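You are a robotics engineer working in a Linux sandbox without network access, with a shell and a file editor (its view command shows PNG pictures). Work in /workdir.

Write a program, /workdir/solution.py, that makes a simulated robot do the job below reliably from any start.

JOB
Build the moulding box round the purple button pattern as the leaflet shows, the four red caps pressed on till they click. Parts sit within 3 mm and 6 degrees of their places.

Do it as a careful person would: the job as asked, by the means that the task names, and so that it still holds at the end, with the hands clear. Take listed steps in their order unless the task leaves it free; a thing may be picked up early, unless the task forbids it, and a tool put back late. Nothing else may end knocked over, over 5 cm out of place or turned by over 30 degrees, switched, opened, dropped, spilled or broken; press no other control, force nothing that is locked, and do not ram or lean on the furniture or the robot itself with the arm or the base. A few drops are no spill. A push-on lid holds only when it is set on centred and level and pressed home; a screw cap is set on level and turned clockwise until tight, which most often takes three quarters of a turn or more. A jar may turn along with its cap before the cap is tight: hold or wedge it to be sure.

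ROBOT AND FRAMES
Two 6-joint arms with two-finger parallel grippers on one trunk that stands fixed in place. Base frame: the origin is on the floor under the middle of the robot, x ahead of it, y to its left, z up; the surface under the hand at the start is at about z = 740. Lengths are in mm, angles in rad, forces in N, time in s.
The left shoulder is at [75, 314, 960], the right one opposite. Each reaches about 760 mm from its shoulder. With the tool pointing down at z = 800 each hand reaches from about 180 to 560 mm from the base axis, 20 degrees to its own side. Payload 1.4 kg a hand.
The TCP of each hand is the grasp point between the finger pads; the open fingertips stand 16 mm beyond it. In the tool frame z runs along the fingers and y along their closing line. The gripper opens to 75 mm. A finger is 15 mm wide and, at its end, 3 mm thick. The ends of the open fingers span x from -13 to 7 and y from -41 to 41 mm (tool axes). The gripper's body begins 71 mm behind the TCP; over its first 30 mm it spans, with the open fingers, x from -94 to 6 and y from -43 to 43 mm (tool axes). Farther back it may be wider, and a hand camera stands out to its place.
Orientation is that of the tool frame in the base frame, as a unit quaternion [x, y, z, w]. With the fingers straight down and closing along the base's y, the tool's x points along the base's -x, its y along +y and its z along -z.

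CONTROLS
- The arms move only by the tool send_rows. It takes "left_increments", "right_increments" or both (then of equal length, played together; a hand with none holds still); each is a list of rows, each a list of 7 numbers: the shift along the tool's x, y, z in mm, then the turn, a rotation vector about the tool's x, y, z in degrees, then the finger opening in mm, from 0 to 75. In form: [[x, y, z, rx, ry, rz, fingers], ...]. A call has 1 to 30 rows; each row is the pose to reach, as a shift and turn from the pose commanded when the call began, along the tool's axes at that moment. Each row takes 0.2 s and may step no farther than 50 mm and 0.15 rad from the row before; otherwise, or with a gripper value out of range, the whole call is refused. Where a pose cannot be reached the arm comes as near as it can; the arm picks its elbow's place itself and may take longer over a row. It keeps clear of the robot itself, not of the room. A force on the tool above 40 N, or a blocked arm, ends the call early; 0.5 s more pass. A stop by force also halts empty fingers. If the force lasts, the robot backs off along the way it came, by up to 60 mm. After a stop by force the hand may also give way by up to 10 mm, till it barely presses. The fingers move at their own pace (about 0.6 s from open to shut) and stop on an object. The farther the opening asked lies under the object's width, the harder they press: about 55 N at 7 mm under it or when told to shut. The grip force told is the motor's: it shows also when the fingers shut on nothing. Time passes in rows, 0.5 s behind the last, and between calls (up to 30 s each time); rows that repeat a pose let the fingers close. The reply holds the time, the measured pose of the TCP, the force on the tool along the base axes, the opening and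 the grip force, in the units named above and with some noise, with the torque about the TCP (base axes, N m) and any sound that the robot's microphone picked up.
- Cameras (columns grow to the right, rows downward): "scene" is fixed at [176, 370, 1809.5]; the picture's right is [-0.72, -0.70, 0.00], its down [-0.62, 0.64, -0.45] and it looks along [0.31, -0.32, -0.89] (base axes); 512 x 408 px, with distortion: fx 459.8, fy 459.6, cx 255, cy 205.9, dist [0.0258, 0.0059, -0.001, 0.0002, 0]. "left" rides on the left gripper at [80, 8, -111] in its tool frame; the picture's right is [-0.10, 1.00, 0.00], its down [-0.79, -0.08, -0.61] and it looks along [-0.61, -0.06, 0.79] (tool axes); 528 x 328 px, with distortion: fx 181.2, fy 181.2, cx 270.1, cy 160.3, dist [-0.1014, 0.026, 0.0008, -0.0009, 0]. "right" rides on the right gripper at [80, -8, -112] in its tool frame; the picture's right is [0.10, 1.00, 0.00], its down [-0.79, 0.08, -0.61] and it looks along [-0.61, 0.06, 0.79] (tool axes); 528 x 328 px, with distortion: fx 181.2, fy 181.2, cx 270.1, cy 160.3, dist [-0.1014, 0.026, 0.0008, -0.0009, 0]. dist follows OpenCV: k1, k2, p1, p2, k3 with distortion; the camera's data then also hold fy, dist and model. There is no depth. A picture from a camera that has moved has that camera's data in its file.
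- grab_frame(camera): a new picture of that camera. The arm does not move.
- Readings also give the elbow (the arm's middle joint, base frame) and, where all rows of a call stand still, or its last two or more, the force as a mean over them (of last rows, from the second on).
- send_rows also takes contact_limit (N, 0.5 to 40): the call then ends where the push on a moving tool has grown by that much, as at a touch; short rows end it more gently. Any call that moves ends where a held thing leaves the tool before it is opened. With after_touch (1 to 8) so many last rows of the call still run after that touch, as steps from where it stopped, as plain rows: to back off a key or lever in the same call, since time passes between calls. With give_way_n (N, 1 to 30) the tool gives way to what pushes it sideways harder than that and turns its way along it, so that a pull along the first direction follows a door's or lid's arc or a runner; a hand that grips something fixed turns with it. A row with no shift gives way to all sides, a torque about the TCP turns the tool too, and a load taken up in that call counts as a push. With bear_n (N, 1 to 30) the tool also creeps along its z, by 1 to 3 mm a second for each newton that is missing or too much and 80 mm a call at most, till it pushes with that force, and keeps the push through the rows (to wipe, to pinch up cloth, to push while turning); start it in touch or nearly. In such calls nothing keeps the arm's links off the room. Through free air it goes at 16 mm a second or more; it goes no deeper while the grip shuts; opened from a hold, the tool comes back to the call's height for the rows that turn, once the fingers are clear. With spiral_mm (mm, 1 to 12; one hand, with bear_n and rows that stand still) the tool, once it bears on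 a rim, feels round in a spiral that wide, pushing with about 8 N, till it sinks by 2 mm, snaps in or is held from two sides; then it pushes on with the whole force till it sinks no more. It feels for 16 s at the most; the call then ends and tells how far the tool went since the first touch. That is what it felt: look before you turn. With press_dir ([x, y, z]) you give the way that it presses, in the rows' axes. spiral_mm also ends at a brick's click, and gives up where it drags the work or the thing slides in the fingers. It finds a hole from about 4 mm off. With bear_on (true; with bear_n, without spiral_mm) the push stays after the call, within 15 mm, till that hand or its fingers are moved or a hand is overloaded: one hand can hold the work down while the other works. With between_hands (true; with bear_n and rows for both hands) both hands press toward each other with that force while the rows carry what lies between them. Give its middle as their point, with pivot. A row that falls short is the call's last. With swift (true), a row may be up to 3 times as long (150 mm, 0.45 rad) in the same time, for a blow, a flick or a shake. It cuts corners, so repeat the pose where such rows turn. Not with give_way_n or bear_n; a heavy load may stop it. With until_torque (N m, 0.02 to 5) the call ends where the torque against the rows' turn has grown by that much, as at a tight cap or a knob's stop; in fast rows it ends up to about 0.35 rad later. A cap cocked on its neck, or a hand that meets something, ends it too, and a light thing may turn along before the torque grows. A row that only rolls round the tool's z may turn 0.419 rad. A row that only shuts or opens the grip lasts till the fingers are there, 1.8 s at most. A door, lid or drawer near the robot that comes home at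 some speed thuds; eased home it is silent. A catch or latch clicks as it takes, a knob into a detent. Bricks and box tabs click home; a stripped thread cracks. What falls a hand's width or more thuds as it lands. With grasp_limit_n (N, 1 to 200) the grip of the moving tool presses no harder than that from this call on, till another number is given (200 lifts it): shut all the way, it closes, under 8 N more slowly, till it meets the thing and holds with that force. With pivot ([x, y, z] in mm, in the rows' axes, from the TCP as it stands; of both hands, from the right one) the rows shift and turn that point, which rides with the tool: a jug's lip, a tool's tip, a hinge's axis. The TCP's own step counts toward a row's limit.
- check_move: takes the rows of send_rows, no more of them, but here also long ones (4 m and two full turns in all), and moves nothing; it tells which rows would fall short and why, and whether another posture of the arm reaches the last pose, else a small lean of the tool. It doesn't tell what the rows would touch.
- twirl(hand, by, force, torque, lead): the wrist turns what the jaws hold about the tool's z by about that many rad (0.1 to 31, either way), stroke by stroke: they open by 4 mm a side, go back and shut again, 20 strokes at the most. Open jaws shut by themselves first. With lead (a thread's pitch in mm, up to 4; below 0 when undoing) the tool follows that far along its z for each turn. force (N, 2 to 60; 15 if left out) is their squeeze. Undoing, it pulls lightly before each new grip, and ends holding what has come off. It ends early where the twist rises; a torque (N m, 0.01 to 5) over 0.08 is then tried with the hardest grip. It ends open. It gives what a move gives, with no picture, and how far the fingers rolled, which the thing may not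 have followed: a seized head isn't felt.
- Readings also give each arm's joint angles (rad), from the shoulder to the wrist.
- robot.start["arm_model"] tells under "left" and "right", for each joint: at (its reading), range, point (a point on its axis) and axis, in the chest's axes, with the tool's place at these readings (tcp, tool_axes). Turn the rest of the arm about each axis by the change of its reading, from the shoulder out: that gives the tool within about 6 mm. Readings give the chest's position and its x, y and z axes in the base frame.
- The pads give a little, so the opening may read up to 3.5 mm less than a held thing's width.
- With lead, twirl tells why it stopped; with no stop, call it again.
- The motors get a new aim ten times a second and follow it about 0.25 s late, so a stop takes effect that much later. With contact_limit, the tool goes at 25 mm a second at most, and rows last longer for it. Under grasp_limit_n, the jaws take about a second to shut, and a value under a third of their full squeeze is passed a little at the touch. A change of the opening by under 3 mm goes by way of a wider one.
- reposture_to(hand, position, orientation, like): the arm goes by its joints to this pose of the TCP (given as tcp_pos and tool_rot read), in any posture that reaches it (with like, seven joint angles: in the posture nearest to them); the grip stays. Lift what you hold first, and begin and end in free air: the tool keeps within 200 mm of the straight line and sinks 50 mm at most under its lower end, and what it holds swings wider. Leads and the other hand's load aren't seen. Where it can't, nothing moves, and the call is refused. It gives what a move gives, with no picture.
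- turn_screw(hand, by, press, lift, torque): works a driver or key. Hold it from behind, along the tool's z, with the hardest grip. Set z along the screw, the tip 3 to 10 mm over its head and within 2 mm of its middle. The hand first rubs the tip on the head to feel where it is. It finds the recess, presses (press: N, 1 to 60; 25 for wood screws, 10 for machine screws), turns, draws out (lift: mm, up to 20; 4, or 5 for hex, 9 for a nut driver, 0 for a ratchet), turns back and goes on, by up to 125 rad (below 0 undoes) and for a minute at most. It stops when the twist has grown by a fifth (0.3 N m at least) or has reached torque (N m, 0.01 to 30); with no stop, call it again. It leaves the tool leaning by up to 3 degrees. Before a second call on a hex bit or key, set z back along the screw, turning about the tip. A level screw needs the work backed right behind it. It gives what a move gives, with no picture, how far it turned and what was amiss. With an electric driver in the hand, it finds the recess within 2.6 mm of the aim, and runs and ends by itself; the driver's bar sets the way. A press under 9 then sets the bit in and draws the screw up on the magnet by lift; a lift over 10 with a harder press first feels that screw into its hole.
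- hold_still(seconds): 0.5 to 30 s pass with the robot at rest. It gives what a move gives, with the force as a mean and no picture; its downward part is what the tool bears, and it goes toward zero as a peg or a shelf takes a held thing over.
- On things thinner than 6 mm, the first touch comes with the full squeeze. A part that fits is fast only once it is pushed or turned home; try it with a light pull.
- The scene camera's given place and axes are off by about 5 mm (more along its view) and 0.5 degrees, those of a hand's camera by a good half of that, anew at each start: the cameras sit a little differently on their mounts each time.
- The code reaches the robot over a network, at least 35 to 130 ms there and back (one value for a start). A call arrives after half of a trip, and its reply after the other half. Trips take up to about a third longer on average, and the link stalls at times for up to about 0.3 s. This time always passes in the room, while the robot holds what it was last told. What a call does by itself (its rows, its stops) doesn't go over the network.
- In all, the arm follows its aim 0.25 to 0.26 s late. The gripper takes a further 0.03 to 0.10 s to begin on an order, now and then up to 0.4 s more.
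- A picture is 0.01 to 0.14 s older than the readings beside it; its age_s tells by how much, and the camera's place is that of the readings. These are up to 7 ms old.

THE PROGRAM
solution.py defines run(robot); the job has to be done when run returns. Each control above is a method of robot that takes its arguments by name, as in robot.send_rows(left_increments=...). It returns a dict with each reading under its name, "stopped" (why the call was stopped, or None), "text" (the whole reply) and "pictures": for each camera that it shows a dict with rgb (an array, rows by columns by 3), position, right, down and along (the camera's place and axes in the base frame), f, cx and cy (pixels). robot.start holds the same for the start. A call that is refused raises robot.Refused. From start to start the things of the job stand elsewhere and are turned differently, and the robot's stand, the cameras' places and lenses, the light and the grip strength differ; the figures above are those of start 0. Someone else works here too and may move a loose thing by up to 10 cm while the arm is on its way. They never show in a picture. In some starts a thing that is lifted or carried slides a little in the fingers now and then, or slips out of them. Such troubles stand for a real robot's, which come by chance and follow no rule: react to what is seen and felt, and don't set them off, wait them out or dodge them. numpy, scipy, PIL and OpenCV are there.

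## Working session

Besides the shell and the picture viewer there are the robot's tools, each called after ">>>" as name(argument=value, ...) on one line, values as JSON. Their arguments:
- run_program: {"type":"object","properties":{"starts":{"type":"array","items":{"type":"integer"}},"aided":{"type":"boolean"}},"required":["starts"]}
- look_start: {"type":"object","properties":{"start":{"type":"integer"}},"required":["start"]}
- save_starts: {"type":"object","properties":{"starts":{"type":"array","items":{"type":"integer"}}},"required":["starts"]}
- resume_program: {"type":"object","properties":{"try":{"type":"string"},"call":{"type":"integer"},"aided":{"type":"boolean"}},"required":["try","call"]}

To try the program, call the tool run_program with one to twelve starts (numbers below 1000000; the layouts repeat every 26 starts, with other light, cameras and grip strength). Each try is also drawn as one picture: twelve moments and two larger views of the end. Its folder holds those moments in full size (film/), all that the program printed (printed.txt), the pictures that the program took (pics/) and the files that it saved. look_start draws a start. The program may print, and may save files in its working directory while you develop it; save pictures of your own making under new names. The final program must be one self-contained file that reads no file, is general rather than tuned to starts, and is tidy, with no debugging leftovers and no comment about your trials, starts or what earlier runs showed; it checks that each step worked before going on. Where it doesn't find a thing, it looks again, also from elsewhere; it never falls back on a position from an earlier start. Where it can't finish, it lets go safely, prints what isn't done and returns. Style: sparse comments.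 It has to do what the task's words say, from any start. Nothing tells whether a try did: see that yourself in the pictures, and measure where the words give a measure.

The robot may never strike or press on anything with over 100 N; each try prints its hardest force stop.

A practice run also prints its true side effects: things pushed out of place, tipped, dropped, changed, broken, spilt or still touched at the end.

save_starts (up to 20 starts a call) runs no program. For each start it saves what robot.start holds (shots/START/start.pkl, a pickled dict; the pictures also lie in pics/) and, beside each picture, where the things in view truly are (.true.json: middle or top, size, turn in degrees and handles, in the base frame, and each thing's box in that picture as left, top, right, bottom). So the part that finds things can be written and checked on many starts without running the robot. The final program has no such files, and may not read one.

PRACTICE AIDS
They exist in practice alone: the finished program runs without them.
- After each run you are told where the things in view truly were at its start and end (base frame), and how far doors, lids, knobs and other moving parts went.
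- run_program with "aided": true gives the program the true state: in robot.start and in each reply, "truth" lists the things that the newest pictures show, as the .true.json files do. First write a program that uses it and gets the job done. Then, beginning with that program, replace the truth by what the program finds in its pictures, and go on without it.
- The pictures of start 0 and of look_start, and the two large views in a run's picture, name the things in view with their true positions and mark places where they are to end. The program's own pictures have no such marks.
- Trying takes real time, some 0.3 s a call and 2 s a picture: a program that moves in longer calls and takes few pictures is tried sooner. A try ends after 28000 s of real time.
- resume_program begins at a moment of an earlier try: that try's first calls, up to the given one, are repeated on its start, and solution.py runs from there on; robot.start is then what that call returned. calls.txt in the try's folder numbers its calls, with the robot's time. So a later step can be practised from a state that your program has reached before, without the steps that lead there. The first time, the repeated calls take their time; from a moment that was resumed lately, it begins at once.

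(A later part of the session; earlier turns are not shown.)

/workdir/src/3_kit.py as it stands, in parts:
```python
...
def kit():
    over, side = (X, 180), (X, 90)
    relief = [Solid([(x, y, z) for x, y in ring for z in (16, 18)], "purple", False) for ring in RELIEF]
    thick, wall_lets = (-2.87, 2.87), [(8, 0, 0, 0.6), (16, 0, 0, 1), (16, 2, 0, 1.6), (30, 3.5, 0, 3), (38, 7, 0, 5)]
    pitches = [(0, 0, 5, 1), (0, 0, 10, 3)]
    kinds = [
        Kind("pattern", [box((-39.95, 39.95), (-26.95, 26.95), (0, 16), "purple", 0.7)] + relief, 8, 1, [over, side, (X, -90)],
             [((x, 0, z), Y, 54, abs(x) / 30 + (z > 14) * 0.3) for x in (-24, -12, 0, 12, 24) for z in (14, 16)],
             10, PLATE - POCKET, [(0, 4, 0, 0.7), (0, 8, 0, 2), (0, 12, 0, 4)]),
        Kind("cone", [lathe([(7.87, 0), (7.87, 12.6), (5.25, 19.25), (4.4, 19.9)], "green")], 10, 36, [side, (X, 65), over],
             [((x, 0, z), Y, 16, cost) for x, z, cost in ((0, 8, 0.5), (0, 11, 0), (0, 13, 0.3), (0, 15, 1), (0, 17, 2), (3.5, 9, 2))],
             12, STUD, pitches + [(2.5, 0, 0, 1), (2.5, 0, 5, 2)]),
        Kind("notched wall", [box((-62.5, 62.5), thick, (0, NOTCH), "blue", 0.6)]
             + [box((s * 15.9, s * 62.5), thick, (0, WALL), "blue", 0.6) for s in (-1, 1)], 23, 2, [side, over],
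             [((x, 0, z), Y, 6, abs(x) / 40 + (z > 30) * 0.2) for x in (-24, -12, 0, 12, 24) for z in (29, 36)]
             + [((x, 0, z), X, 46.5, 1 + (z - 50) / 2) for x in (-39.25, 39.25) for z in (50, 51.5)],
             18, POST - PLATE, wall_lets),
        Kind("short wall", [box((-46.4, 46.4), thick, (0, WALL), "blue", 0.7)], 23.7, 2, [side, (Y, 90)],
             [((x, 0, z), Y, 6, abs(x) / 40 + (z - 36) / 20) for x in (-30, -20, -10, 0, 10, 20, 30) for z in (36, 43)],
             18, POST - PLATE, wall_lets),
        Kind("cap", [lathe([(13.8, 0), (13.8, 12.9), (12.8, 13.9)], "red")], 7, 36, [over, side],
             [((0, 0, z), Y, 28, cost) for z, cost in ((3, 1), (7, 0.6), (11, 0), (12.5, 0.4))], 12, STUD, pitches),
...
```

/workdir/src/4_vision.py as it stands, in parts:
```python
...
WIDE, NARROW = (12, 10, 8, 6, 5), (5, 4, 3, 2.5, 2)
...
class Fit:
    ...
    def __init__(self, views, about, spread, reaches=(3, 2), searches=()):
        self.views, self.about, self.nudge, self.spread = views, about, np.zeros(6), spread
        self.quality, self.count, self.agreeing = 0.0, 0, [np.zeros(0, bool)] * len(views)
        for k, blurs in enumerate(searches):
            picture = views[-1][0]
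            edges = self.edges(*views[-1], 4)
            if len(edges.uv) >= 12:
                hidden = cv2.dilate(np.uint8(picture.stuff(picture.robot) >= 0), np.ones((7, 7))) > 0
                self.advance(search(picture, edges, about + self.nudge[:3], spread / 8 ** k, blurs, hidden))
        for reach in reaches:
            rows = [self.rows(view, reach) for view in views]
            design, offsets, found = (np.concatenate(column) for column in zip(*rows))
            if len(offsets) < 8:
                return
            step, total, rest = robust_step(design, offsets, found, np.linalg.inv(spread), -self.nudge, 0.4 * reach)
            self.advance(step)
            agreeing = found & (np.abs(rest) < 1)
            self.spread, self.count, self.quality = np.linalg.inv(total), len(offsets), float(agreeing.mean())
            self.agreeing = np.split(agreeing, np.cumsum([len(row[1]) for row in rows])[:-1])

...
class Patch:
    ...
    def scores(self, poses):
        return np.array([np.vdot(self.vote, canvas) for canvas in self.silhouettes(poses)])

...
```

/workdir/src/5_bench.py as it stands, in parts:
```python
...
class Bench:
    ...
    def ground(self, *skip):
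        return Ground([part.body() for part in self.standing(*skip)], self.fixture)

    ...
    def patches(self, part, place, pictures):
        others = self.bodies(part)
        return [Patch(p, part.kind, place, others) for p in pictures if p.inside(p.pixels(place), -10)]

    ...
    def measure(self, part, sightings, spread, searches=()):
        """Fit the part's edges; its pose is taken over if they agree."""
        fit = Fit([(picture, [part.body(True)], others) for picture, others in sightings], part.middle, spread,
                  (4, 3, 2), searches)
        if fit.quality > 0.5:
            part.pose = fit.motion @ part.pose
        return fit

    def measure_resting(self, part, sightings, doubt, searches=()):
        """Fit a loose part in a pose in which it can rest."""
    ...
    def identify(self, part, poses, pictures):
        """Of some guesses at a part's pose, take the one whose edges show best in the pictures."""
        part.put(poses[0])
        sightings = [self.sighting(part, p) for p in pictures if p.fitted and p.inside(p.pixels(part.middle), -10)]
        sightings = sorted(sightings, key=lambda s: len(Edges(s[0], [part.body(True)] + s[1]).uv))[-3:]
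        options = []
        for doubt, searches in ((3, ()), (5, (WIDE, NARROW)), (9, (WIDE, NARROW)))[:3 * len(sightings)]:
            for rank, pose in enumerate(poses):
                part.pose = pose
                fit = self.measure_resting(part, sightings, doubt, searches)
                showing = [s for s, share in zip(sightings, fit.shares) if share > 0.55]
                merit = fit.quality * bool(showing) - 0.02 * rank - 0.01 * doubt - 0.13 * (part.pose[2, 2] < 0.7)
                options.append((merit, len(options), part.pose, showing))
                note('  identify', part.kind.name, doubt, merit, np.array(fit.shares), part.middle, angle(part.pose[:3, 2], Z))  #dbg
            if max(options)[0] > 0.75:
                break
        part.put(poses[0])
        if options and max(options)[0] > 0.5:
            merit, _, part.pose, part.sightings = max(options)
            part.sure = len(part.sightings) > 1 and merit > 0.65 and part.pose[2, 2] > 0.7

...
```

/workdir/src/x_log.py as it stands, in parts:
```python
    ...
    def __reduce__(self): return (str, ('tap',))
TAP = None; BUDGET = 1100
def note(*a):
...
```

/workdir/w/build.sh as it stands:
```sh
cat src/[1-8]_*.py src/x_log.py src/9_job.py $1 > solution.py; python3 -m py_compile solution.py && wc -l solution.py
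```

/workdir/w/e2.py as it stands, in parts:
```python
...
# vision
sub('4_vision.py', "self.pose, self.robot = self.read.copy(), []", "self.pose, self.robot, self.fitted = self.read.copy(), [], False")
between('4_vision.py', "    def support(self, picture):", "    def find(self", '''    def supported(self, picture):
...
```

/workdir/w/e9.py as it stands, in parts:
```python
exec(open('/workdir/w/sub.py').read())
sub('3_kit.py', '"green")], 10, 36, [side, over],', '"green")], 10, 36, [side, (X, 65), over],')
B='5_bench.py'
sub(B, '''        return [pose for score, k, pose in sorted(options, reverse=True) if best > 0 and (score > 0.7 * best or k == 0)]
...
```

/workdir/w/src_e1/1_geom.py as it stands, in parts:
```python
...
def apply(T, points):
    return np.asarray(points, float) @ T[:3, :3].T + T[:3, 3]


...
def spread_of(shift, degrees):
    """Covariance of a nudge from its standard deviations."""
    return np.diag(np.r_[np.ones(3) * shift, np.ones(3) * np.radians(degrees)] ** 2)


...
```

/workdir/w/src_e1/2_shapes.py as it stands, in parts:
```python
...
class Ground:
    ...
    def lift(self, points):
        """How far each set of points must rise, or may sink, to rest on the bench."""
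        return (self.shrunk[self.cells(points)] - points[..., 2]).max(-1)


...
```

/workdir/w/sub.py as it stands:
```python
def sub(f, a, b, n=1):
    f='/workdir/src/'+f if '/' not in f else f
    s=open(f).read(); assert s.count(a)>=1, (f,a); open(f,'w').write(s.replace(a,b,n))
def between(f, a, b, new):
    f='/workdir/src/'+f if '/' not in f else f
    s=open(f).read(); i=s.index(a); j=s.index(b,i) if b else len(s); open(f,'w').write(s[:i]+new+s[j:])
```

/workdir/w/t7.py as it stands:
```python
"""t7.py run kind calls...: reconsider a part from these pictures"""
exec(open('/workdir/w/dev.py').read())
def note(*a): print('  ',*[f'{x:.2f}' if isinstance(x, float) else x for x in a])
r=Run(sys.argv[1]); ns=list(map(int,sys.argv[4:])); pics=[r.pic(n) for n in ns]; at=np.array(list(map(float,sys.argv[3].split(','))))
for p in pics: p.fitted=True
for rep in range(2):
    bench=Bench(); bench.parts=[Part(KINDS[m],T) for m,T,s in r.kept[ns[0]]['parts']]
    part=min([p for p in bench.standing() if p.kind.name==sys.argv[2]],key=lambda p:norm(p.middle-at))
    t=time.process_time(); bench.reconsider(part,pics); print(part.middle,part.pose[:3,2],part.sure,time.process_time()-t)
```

```bash
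cd /workdir; cat > w/e10.py <<'EOF'
exec(open('/workdir/w/sub.py').read())
sub('3_kit.py', '[side, (X, 65), over],', '[side, over],')
B='5_bench.py'
between(B, "        for doubt, searches in ((3, ()), (5, (WIDE, NARROW))", "                showing = ", '''        stages = [(3, (), True), (6, (WIDE, NARROW), True), (3, (NARROW, NARROW), False), (9, (WIDE, NARROW), True)]
        for doubt, searches, resting in stages[:2 * len(sightings)]:
            for rank, pose in enumerate(poses):
                part.pose = pose
                if resting:
                    fit = self.measure_resting(part, sightings, doubt, searches)
                else:
                    fit = self.measure(part, sightings, spread_of(doubt, 15), searches)
''')
sub(B, "merit = fit.quality * bool(showing) - 0.02 * rank - 0.01 * doubt - 0.13 * (part.pose[2, 2] < 0.7)",
       "merit = fit.quality * bool(showing) - 0.01 * (rank + doubt) - 0.13 * (part.pose[2, 2] < 0.7) - 0.1 * (not resting)")
sub(B, "if max(options)[0] > 0.75:\n                break\n        part.put", "if max(options)[0] > 0.72:\n                break\n        part.put")
EOF
python3 w/e10.py; python3 w/t7.py 020_start59 cone -212,143,0 95 97;  python3 w/t5.py -v 020_start59 | grep -E "cone|start"
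```

```text
     identify cone 3 0.55 [0.77 0.65] [-211.47  143.61    0.64] 90.95
     identify cone 3 0.36 [0.61 0.17] [-209.53  143.47    1.51] 0.00
     identify cone 3 -0.18 [0.47 0.28] [-211.83  145.29    1.41] 180.00
     identify cone 3 0.47 [0.75 0.54] [-210.82  143.56    0.63] 80.45
     identify cone 3 0.36 [0.59 0.25] [-211.29  144.04    1.51] 0.02
     identify cone 6 0.49 [0.77 0.58] [-211.44  143.61    0.59] 91.04
     identify cone 6 0.32 [0.61 0.15] [-209.53  143.47    1.51] 0.00
     identify cone 6 -0.21 [0.46 0.11] [-211.83  145.29    1.41] 180.00
     identify cone 6 0.44 [0.74 0.55] [-210.82  143.56    0.62] 80.41
     identify cone 6 -0.10 [0.53 0.2 ] [-211.29  144.04    1.51] 0.02
     identify cone 3 0.51 [0.79 0.75] [-211.29  143.45    0.73] 96.39
     identify cone 3 0.57 [0.88 0.81] [-210.29  143.82    2.3 ] 51.04
     identify cone 3 0.40 [0.76 0.6 ] [-211.87  143.97    1.06] 142.04
     identify cone 3 0.60 [0.81 0.97] [-209.98  143.75    2.11] 67.91
     identify cone 3 0.49 [0.89 0.69] [-210.37  143.9     2.48] 49.99
     identify cone 9 0.46 [0.77 0.58] [-211.5   143.64    0.65] 90.97
     identify cone 9 0.35 [0.62 0.24] [-209.53  143.47    1.51] 0.00
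     identify cone 9 -0.24 [0.38 0.33] [-211.83  145.29    1.41] 180.00
     identify cone 9 0.40 [0.74 0.54] [-210.82  143.56    0.66] 80.42
     identify cone 9 0.29 [0.6  0.24] [-211.29  144.04    1.51] 0.02
[-209.98  143.75    2.11] [ 0.92 -0.11  0.38] False 6.1372443169999995
     identify cone 3 0.51 [0.59 0.76] [-211.51  143.66    0.62] 90.79
     identify cone 3 0.41 [0.29 0.6 ] [-208.86  143.45    1.51] 0.00
     identify cone 3 -0.18 [0.3  0.53] [-211.96  145.38    1.41] 180.00
     identify cone 3 0.51 [0.64 0.77] [-210.79  143.47    0.68] 79.83
     identify cone 3 0.36 [0.25 0.59] [-211.29  144.04    1.51] 0.02
     identify cone 6 0.49 [0.58 0.77] [-211.5   143.65    0.66] 90.93
     identify cone 6 0.32 [0.19 0.57] [-208.86  143.45    1.51] 0.00
     identify cone 6 -0.21 [0.26 0.52] [-211.96  145.38    1.41] 180.00
     identify cone 6 0.45 [0.58 0.74] [-210.81  143.55    0.68] 80.55
     identify cone 6 -0.10 [0.23 0.52] [-211.29  144.04    1.51] 0.02
     identify cone 3 0.50 [0.74 0.77] [-211.46  143.67    1.01] 94.45
     identify cone 3 0.60 [0.5  0.95] [-209.52  143.66    1.7 ] 25.80
     identify cone 3 0.09 [0.14 0.63] [-211.96  145.38    1.41] 180.00
     identify cone 3 0.61 [0.97 0.83] [-209.96  143.81    2.14] 66.85
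     identify cone 3 0.56 [0.48 0.95] [-209.59  143.67    1.82] 24.75
     identify cone 9 0.45 [0.58 0.76] [-211.48  143.64    0.66] 90.90
     identify cone 9 0.31 [0.23 0.57] [-208.86  143.45    1.51] 0.00
     identify cone 9 -0.24 [0.27 0.53] [-211.96  145.38    1.41] 180.00
     identify cone 9 0.43 [0.6  0.75] [-210.83  143.51    0.65] 79.81
     identify cone 9 0.30 [0.2  0.65] [-211.29  144.04    1.51] 0.02
[-209.96  143.81    2.14] [ 0.91 -0.1   0.39] False 6.41531687
   found cone [-129.74 -165.96   10.01] 0.00
   found cone [-210.78  144.38   -0.58] 90.00
     identify cone 3 0.97 [1. 1. 1.] [-129.88 -166.03    9.95] 0.01
     identify cone 3 0.31 [0.66 0.44 0.38] [-131.15 -165.44    9.91] 180.00
     identify cone 3 0.61 [0.88 0.65 0.78] [-210.42  143.08   -0.25] 90.47
     identify cone 3 0.54 [0.66 0.61 0.49] [-211.3  143.9    1.5] 0.02
     identify cone 3 0.23 [0.62 0.35 0.28] [-211.58  144.24    1.41] 180.00
     identify cone 3 0.53 [0.86 0.58 0.7 ] [-209.31  143.12   -0.01] 88.03
     identify cone 6 0.57 [0.81 0.63 0.84] [-210.39  143.09   -0.28] 90.69
     identify cone 6 0.49 [0.63 0.61 0.47] [-211.14  143.91    1.51] 0.02
     identify cone 6 0.28 [0.61 0.52 0.36] [-213.35  144.33    1.41] 180.00
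     identify cone 6 0.50 [0.87 0.55 0.74] [-209.28  142.87   -0.34] 87.75
     identify cone 3 0.52 [0.79 0.7  0.86] [-211.16  143.95    1.86] 85.66
     identify cone 3 0.62 [0.85 0.64 0.78] [-209.87  143.92    2.97] 32.23
     identify cone 3 0.31 [0.7  0.6  0.49] [-212.05  142.62   -2.07] 160.77
     identify cone 3 0.64 [1.   0.85 0.94] [-209.79  143.67    2.18] 67.98
     identify cone 9 0.53 [0.81 0.59 0.86] [-210.42  143.11   -0.23] 90.49
     identify cone 9 0.47 [0.63 0.63 0.47] [-211.19  144.07    1.5 ] 0.02
     identify cone 9 0.19 [0.58 0.5  0.25] [-213.24  144.05    1.41] 180.00
     identify cone 9 0.46 [0.84 0.57 0.71] [-209.2   142.81   -0.33] 87.79
020_start59 23  | cone [-210.  144.    2.] e0.5 y0 t68/65 n3 UNSURE
```

```bash
cd /workdir; cat > w/e11.py <<'EOF'
exec(open('/workdir/w/sub.py').read())
sub('4_vision.py', "            self.agreeing = np.split(", "            self.closeness = float(np.mean(found * np.exp(-(rest / 0.7) ** 2)))\n            self.agreeing = np.split(")
sub('4_vision.py', "self.quality, self.count, self.agreeing = 0.0, 0, [", "self.quality, self.closeness, self.count, self.agreeing = 0.0, 0.0, 0, [")
sub('5_bench.py', "note('  identify', part.kind.name, doubt, merit, ", "note('  identify', part.kind.name, doubt, merit, 'cl', fit.closeness, 'sil', float(sum(p.scores(part.pose[None])[0] for p in self.patches(part, poses[0][:3, :3] @ part.kind.middle + poses[0][:3, 3], [s[0] for s in sightings]))), ")
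EOF
python3 w/e11.py; python3 w/t7.py 020_start59 cone -212,143,0 95 97 | head -21;  python3 w/t5.py -v 018_start22 017_start21 019_start48| grep -E "cone|start|bridge"
```

```text
     identify cone 3 0.55 cl 0.52 sil 787.95 [0.77 0.65] [-211.47  143.61    0.64] 90.95
     identify cone 3 0.36 cl 0.26 sil 611.90 [0.61 0.17] [-209.53  143.47    1.51] 0.00
     identify cone 3 -0.18 cl 0.26 sil 633.90 [0.47 0.28] [-211.83  145.29    1.41] 180.00
     identify cone 3 0.47 cl 0.44 sil 745.68 [0.75 0.54] [-210.82  143.56    0.63] 80.45
     identify cone 3 0.36 cl 0.32 sil 577.18 [0.59 0.25] [-211.29  144.04    1.51] 0.02
     identify cone 6 0.49 cl 0.51 sil 785.26 [0.77 0.58] [-211.44  143.61    0.59] 91.04
     identify cone 6 0.32 cl 0.25 sil 611.90 [0.61 0.15] [-209.53  143.47    1.51] 0.00
     identify cone 6 -0.21 cl 0.19 sil 633.90 [0.46 0.11] [-211.83  145.29    1.41] 180.00
     identify cone 6 0.44 cl 0.45 sil 747.43 [0.74 0.55] [-210.82  143.56    0.62] 80.41
     identify cone 6 -0.10 cl 0.26 sil 577.18 [0.53 0.2 ] [-211.29  144.04    1.51] 0.02
     identify cone 3 0.51 cl 0.58 sil 776.66 [0.79 0.75] [-211.29  143.45    0.73] 96.39
     identify cone 3 0.57 cl 0.62 sil 779.73 [0.88 0.81] [-210.29  143.82    2.3 ] 51.04
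     identify cone 3 0.40 cl 0.46 sil 761.46 [0.76 0.6 ] [-211.87  143.97    1.06] 142.04
     identify cone 3 0.60 cl 0.75 sil 836.50 [0.81 0.97] [-209.98  143.75    2.11] 67.91
     identify cone 3 0.49 cl 0.65 sil 774.62 [0.89 0.69] [-210.37  143.9     2.48] 49.99
     identify cone 9 0.46 cl 0.52 sil 784.33 [0.77 0.58] [-211.5   143.64    0.65] 90.97
     identify cone 9 0.35 cl 0.32 sil 611.90 [0.62 0.24] [-209.53  143.47    1.51] 0.00
     identify cone 9 -0.24 cl 0.23 sil 633.90 [0.38 0.33] [-211.83  145.29    1.41] 180.00
     identify cone 9 0.40 cl 0.44 sil 746.68 [0.74 0.54] [-210.82  143.56    0.66] 80.42
     identify cone 9 0.29 cl 0.30 sil 577.18 [0.6  0.24] [-211.29  144.04    1.51] 0.02
[-209.98  143.75    2.11] [ 0.92 -0.11  0.38] False 7.310323511
   found cone [-140.9  -417.56   -0.58] 90.00
   found bridge [   0.35 -195.1    12.01] 0.00
   found cone [ 55.   245.81   7.87] 90.19
     identify cone 3 0.84 cl 0.82 sil 708.47 [1. 1. 1.] [-140.62 -416.25   -0.64] 89.99
     identify cone 3 0.56 cl 0.33 sil 551.91 [0.75 0.51 0.53] [-141.24 -418.72    1.49] 0.04
     identify cone 3 0.29 cl 0.31 sil 487.75 [0.57 0.3  0.53] [-141.41 -413.79    1.41] 180.00
     identify cone 3 0.62 cl 0.65 sil 639.58 [0.76 0.86 0.82] [-141.09 -417.85    0.36] 89.54
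     identify bridge 3 0.93 cl 0.83 sil 991.44 [0.97 0.94 0.97] [  -0.72 -197.78   12.21] 0.26
     identify bridge 3 0.54 cl 0.52 sil 978.82 [0.8  0.61 0.7 ] [   0.07 -197.9     8.73] 179.91
     identify bridge 3 -0.18 cl 0.23 sil 951.22 [0.14 0.54 0.22] [  -2.45 -196.4    15.01] 90.00
     identify cone 3 0.58 cl 0.56 sil 4.02 [0.   0.75 0.62] [ 58.6  244.54   7.98] 89.97
     identify cone 3 0.93 cl 0.77 sil 54.98 [0.   0.   0.92] [ 56.65 244.86  10.01] 0.00
     identify cone 3 0.67 cl 0.62 sil 75.07 [0.   0.   0.69] [ 53.6  244.29   8.15] 90.26
018_start22 21  | cone [-141. -416.   -1.] e1.0 y0 t90/90 n3 UNSURE | cone [ 57. 245.  10.] e0.4 y0 t0/0 n1 UNSURE
   found cone [-181.81  167.32   10.01] 0.00
   found cone [  0.05 143.11  10.01] 0.00
   found bridge [ -39.46 -367.71    8.13] 3.90
     identify cone 3 0.97 cl 0.96 sil 774.57 [1. 1. 1.] [-181.92  167.38    9.99] 0.01
     identify cone 3 0.41 cl 0.47 sil 584.10 [0.24 0.45 1.  ] [-183.79  169.88    9.83] 179.99
     identify cone 3 0.46 cl 0.51 sil 657.31 [0.91 0.69 0.35] [-180.64  170.42    7.48] 88.53
     identify cone 3 0.49 cl 0.48 sil 663.78 [0.97 0.79 0.43] [-182.92  164.77    7.87] 91.59
     identify cone 3 0.97 cl 0.93 sil 982.82 [1. 1. 1.] [ -0.31 143.06  10.01] 0.01
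     identify cone 3 0.70 cl 0.67 sil 954.16 [0.72 0.83 1.  ] [ -3.79 144.85   9.88] 179.98
     identify cone 3 0.73 cl 0.70 sil 915.84 [0.82 0.94 0.96] [  1.33 142.28   7.81] 87.95
     identify cone 3 0.75 cl 0.67 sil 960.60 [0.88 1.   0.95] [ -1.75 143.69   7.88] 90.34
     identify bridge 3 0.90 cl 0.87 sil 265.17 [0.97 0.89 0.92] [ -38.53 -363.62    7.98] 4.48
     identify bridge 3 0.60 cl 0.57 sil 267.46 [0.7  0.75 0.84] [ -38.56 -364.09    8.42] 179.55
     identify bridge 3 -0.18 cl 0.21 sil 273.69 [0.2  0.35 0.29] [ -44.75 -364.5    15.01] 90.00
017_start21 19 
   found cone [-140.43 -417.52   -0.64] 90.05
   found cone [ 56.58 245.05  10.01] 0.00
   found bridge [   0.51 -196.98   12.01] 0.00
     identify cone 3 0.84 cl 0.86 sil 759.38 [1. 1. 1.] [-140.35 -416.64   -1.32] 90.12
     identify cone 3 0.53 cl 0.38 sil 556.22 [0.74 0.6  0.41] [-140.01 -417.53    1.51] 0.03
     identify cone 3 0.33 cl 0.33 sil 551.29 [0.56 0.36 0.62] [-142.58 -414.34    1.4 ] 179.96
     identify cone 3 0.66 cl 0.64 sil 695.12 [0.91 0.88 0.78] [-142.04 -417.36    0.31] 89.32
     identify cone 3 0.89 cl 0.82 sil 225.40 [0.   0.   0.86] [ 56.97 244.78  10.  ] 0.00
     identify cone 3 0.46 cl 0.53 sil 204.37 [0.   0.69 0.  ] [ 53.2  243.67   9.9 ] 180.00
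     identify cone 3 -0.18 cl 0.46 sil 179.55 [0.   0.   0.43] [ 59.32 248.05   7.93] 89.93
     identify cone 3 0.81 cl 0.70 sil 216.75 [0. 0. 1.] [ 55.71 248.66   8.  ] 90.29
     identify bridge 3 0.90 cl 0.86 sil 1089.56 [0.88 0.9  0.99] [  -0.62 -197.81   12.15] 0.34
     identify bridge 3 0.60 cl 0.53 sil 1063.96 [0.79 0.81 0.73] [   0.97 -198.14    8.61] 179.84
     identify bridge 3 0.25 cl 0.33 sil 1069.71 [0.57 0.52 0.26] [  -1.43 -193.88   15.01] 90.00
019_start48 22  | cone [-140. -417.   -1.] e0.6 y0 t90/90 n3 UNSURE | cone [ 57. 245.  10.] e0.2 y0 t0/0 n1 UNSURE
```

```bash
cd /workdir; cat > w/e12.py <<'EOF'
exec(open('/workdir/w/sub.py').read())
B='5_bench.py'
sub(B, "merit = fit.quality * bool(showing) - 0.01 * (rank + doubt) - 0.13 * (part.pose[2, 2] < 0.7) - 0.1 * (not resting)",
       "merit = fit.closeness * bool(showing) - 0.01 * (rank + doubt) - 0.08 * (part.pose[2, 2] < 0.7) - 0.1 * (not resting)")
s=open('/workdir/src/'+B).read(); a=s.index("'cl', fit.closeness"); b=s.index("np.array(fit.shares)",a); open('/workdir/src/'+B,'w').write(s[:a]+s[b:])
sub(B, "if max(options)[0] > 0.72:\n                break\n        part.put", "if max(options)[0] > 0.62:\n                break\n        part.put")
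sub(B, "if options and max(options)[0] > 0.5:", "if options and max(options)[0] > 0.35:")
sub(B, "and merit > 0.65 and", "and merit > 0.55 and")
sub('x_log.py', "BUDGET = 1100", "BUDGET = 950")
EOF
python3 w/e12.py; (python3 w/t5.py 019_start{26,27,30,32,33,37} > w/o1.txt 2>&1 &) ; python3 w/t5.py 019_start{41,44,45,48,49,51}; cat w/o1.txt; sh w/build.sh
```

```text
019_start41 18  | cap [  16. -376.    4.] e0.5 y0 t30/34 n3
019_start44 24  | cap [-206. -175.    4.] e0.5 y0 t27/32 n3 bridge:NONE
019_start45 24  | cone [-148.  221.   10.] e91.1 y0 t0/0 n3 | cap [-208. -219.    4.] e1.0 y0 t24/28 n3 pin:NONE
019_start48 19  | cone [-140. -417.   -1.] e0.6 y0 t90/90 n3 UNSURE | cone [ 57. 245.  10.] e0.1 y0 t0/0 n1 UNSURE
019_start49 20 
019_start51 19 
019_start26 20 
019_start27 17 
019_start30 19  | cone [127. 293.   8.] e6.8 y0 t90/0 n0 UNSURE
019_start32 20  | cap [-208.  -26.    3.] e1.3 y0 t23/26 n3 | notched wall [ 88. 245.  22.] e2.1 y0 t1/0 n3
019_start33 28  | cone [-210.  144.    2.] e0.5 y0 t68/65 n3 UNSURE | notched wall [ 91. 245.  19.] e4.7 y0 t4/0 n3
019_start37 21 
2290 solution.py
```

```bash
cd /workdir; python3 w/t5.py -v 019_start33 019_start32 | grep -E "wall|start"
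```

```text
     identify short wall 3 0.79 [0.98 1.   0.91] [-89.9  244.91  23.97] 0.21
     identify short wall 3 0.83 [0.96 0.98 1.  ] [-29.8  245.1   23.85] 0.14
     identify notched wall 3 0.83 [0.91 0.97 0.97] [ 30.33 245.14  22.95] 0.45
     identify notched wall 3 0.62 [0.89 0.84 0.98] [ 89.55 244.8   22.44] 1.43
     identify notched wall 6 0.59 [0.91 0.88 0.98] [ 89.56 244.81  22.45] 1.40
     identify notched wall 3 0.66 [0.99 0.78 0.95] [ 91.07 245.33  18.72] 3.63
019_start33 24  | cone [-210.  144.    2.] e0.6 y0 t67/65 n3 UNSURE | notched wall [ 91. 245.  19.] e4.7 y0 t4/0 n3
     identify short wall 3 0.89 [0.98 0.98 1.  ] [-89.86 245.12  23.62] 0.18
     identify short wall 3 0.88 [0.98 0.96 1.  ] [-30.   244.93  23.8 ] 0.20
     identify notched wall 3 0.83 [0.89 0.97 0.99] [ 29.61 244.78  23.19] 0.68
     identify notched wall 3 0.83 [0.99 1.   1.  ] [ 88.28 244.53  22.24] 1.48
019_start32 18  | notched wall [ 88. 245.  22.] e2.1 y0 t1/0 n3
```

```bash
cd /workdir; cat > w/e13.py <<'EOF'
exec(open('/workdir/w/sub.py').read())
B='5_bench.py'
sub(B, """                if resting:
                    fit = self.measure_resting(part, sightings, doubt, searches)
                else:
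                    fit = self.measure(part, sightings, spread_of(doubt, 15), searches)
""", """                if resting:
                    fit, odd = self.measure_resting(part, sightings, doubt, searches), 0.0
                else:
                    fit = self.measure(part, sightings, spread_of(doubt, 15), searches)
                    odd = 0.07 + 0.04 * abs(self.ground(part).lift(apply(part.pose, part.kind.points)))
""")
sub(B, "(part.pose[2, 2] < 0.7) - 0.1 * (not resting)", "(part.pose[2, 2] < 0.7) - odd")
EOF
python3 w/e13.py; python3 w/t5.py 019_start33; python3 w/t7.py 020_start59 cone -212,143,0 95 97 | grep -v identify; sh w/build.sh
```

```text
019_start33 24  | cone [-210.  144.    2.] e0.6 y0 t67/65 n3 UNSURE
[-209.98  143.75    2.11] [ 0.92 -0.11  0.38] False 6.233754952
[-209.96  143.81    2.14] [ 0.91 -0.1   0.39] False 6.189623412999999
2291 solution.py
```

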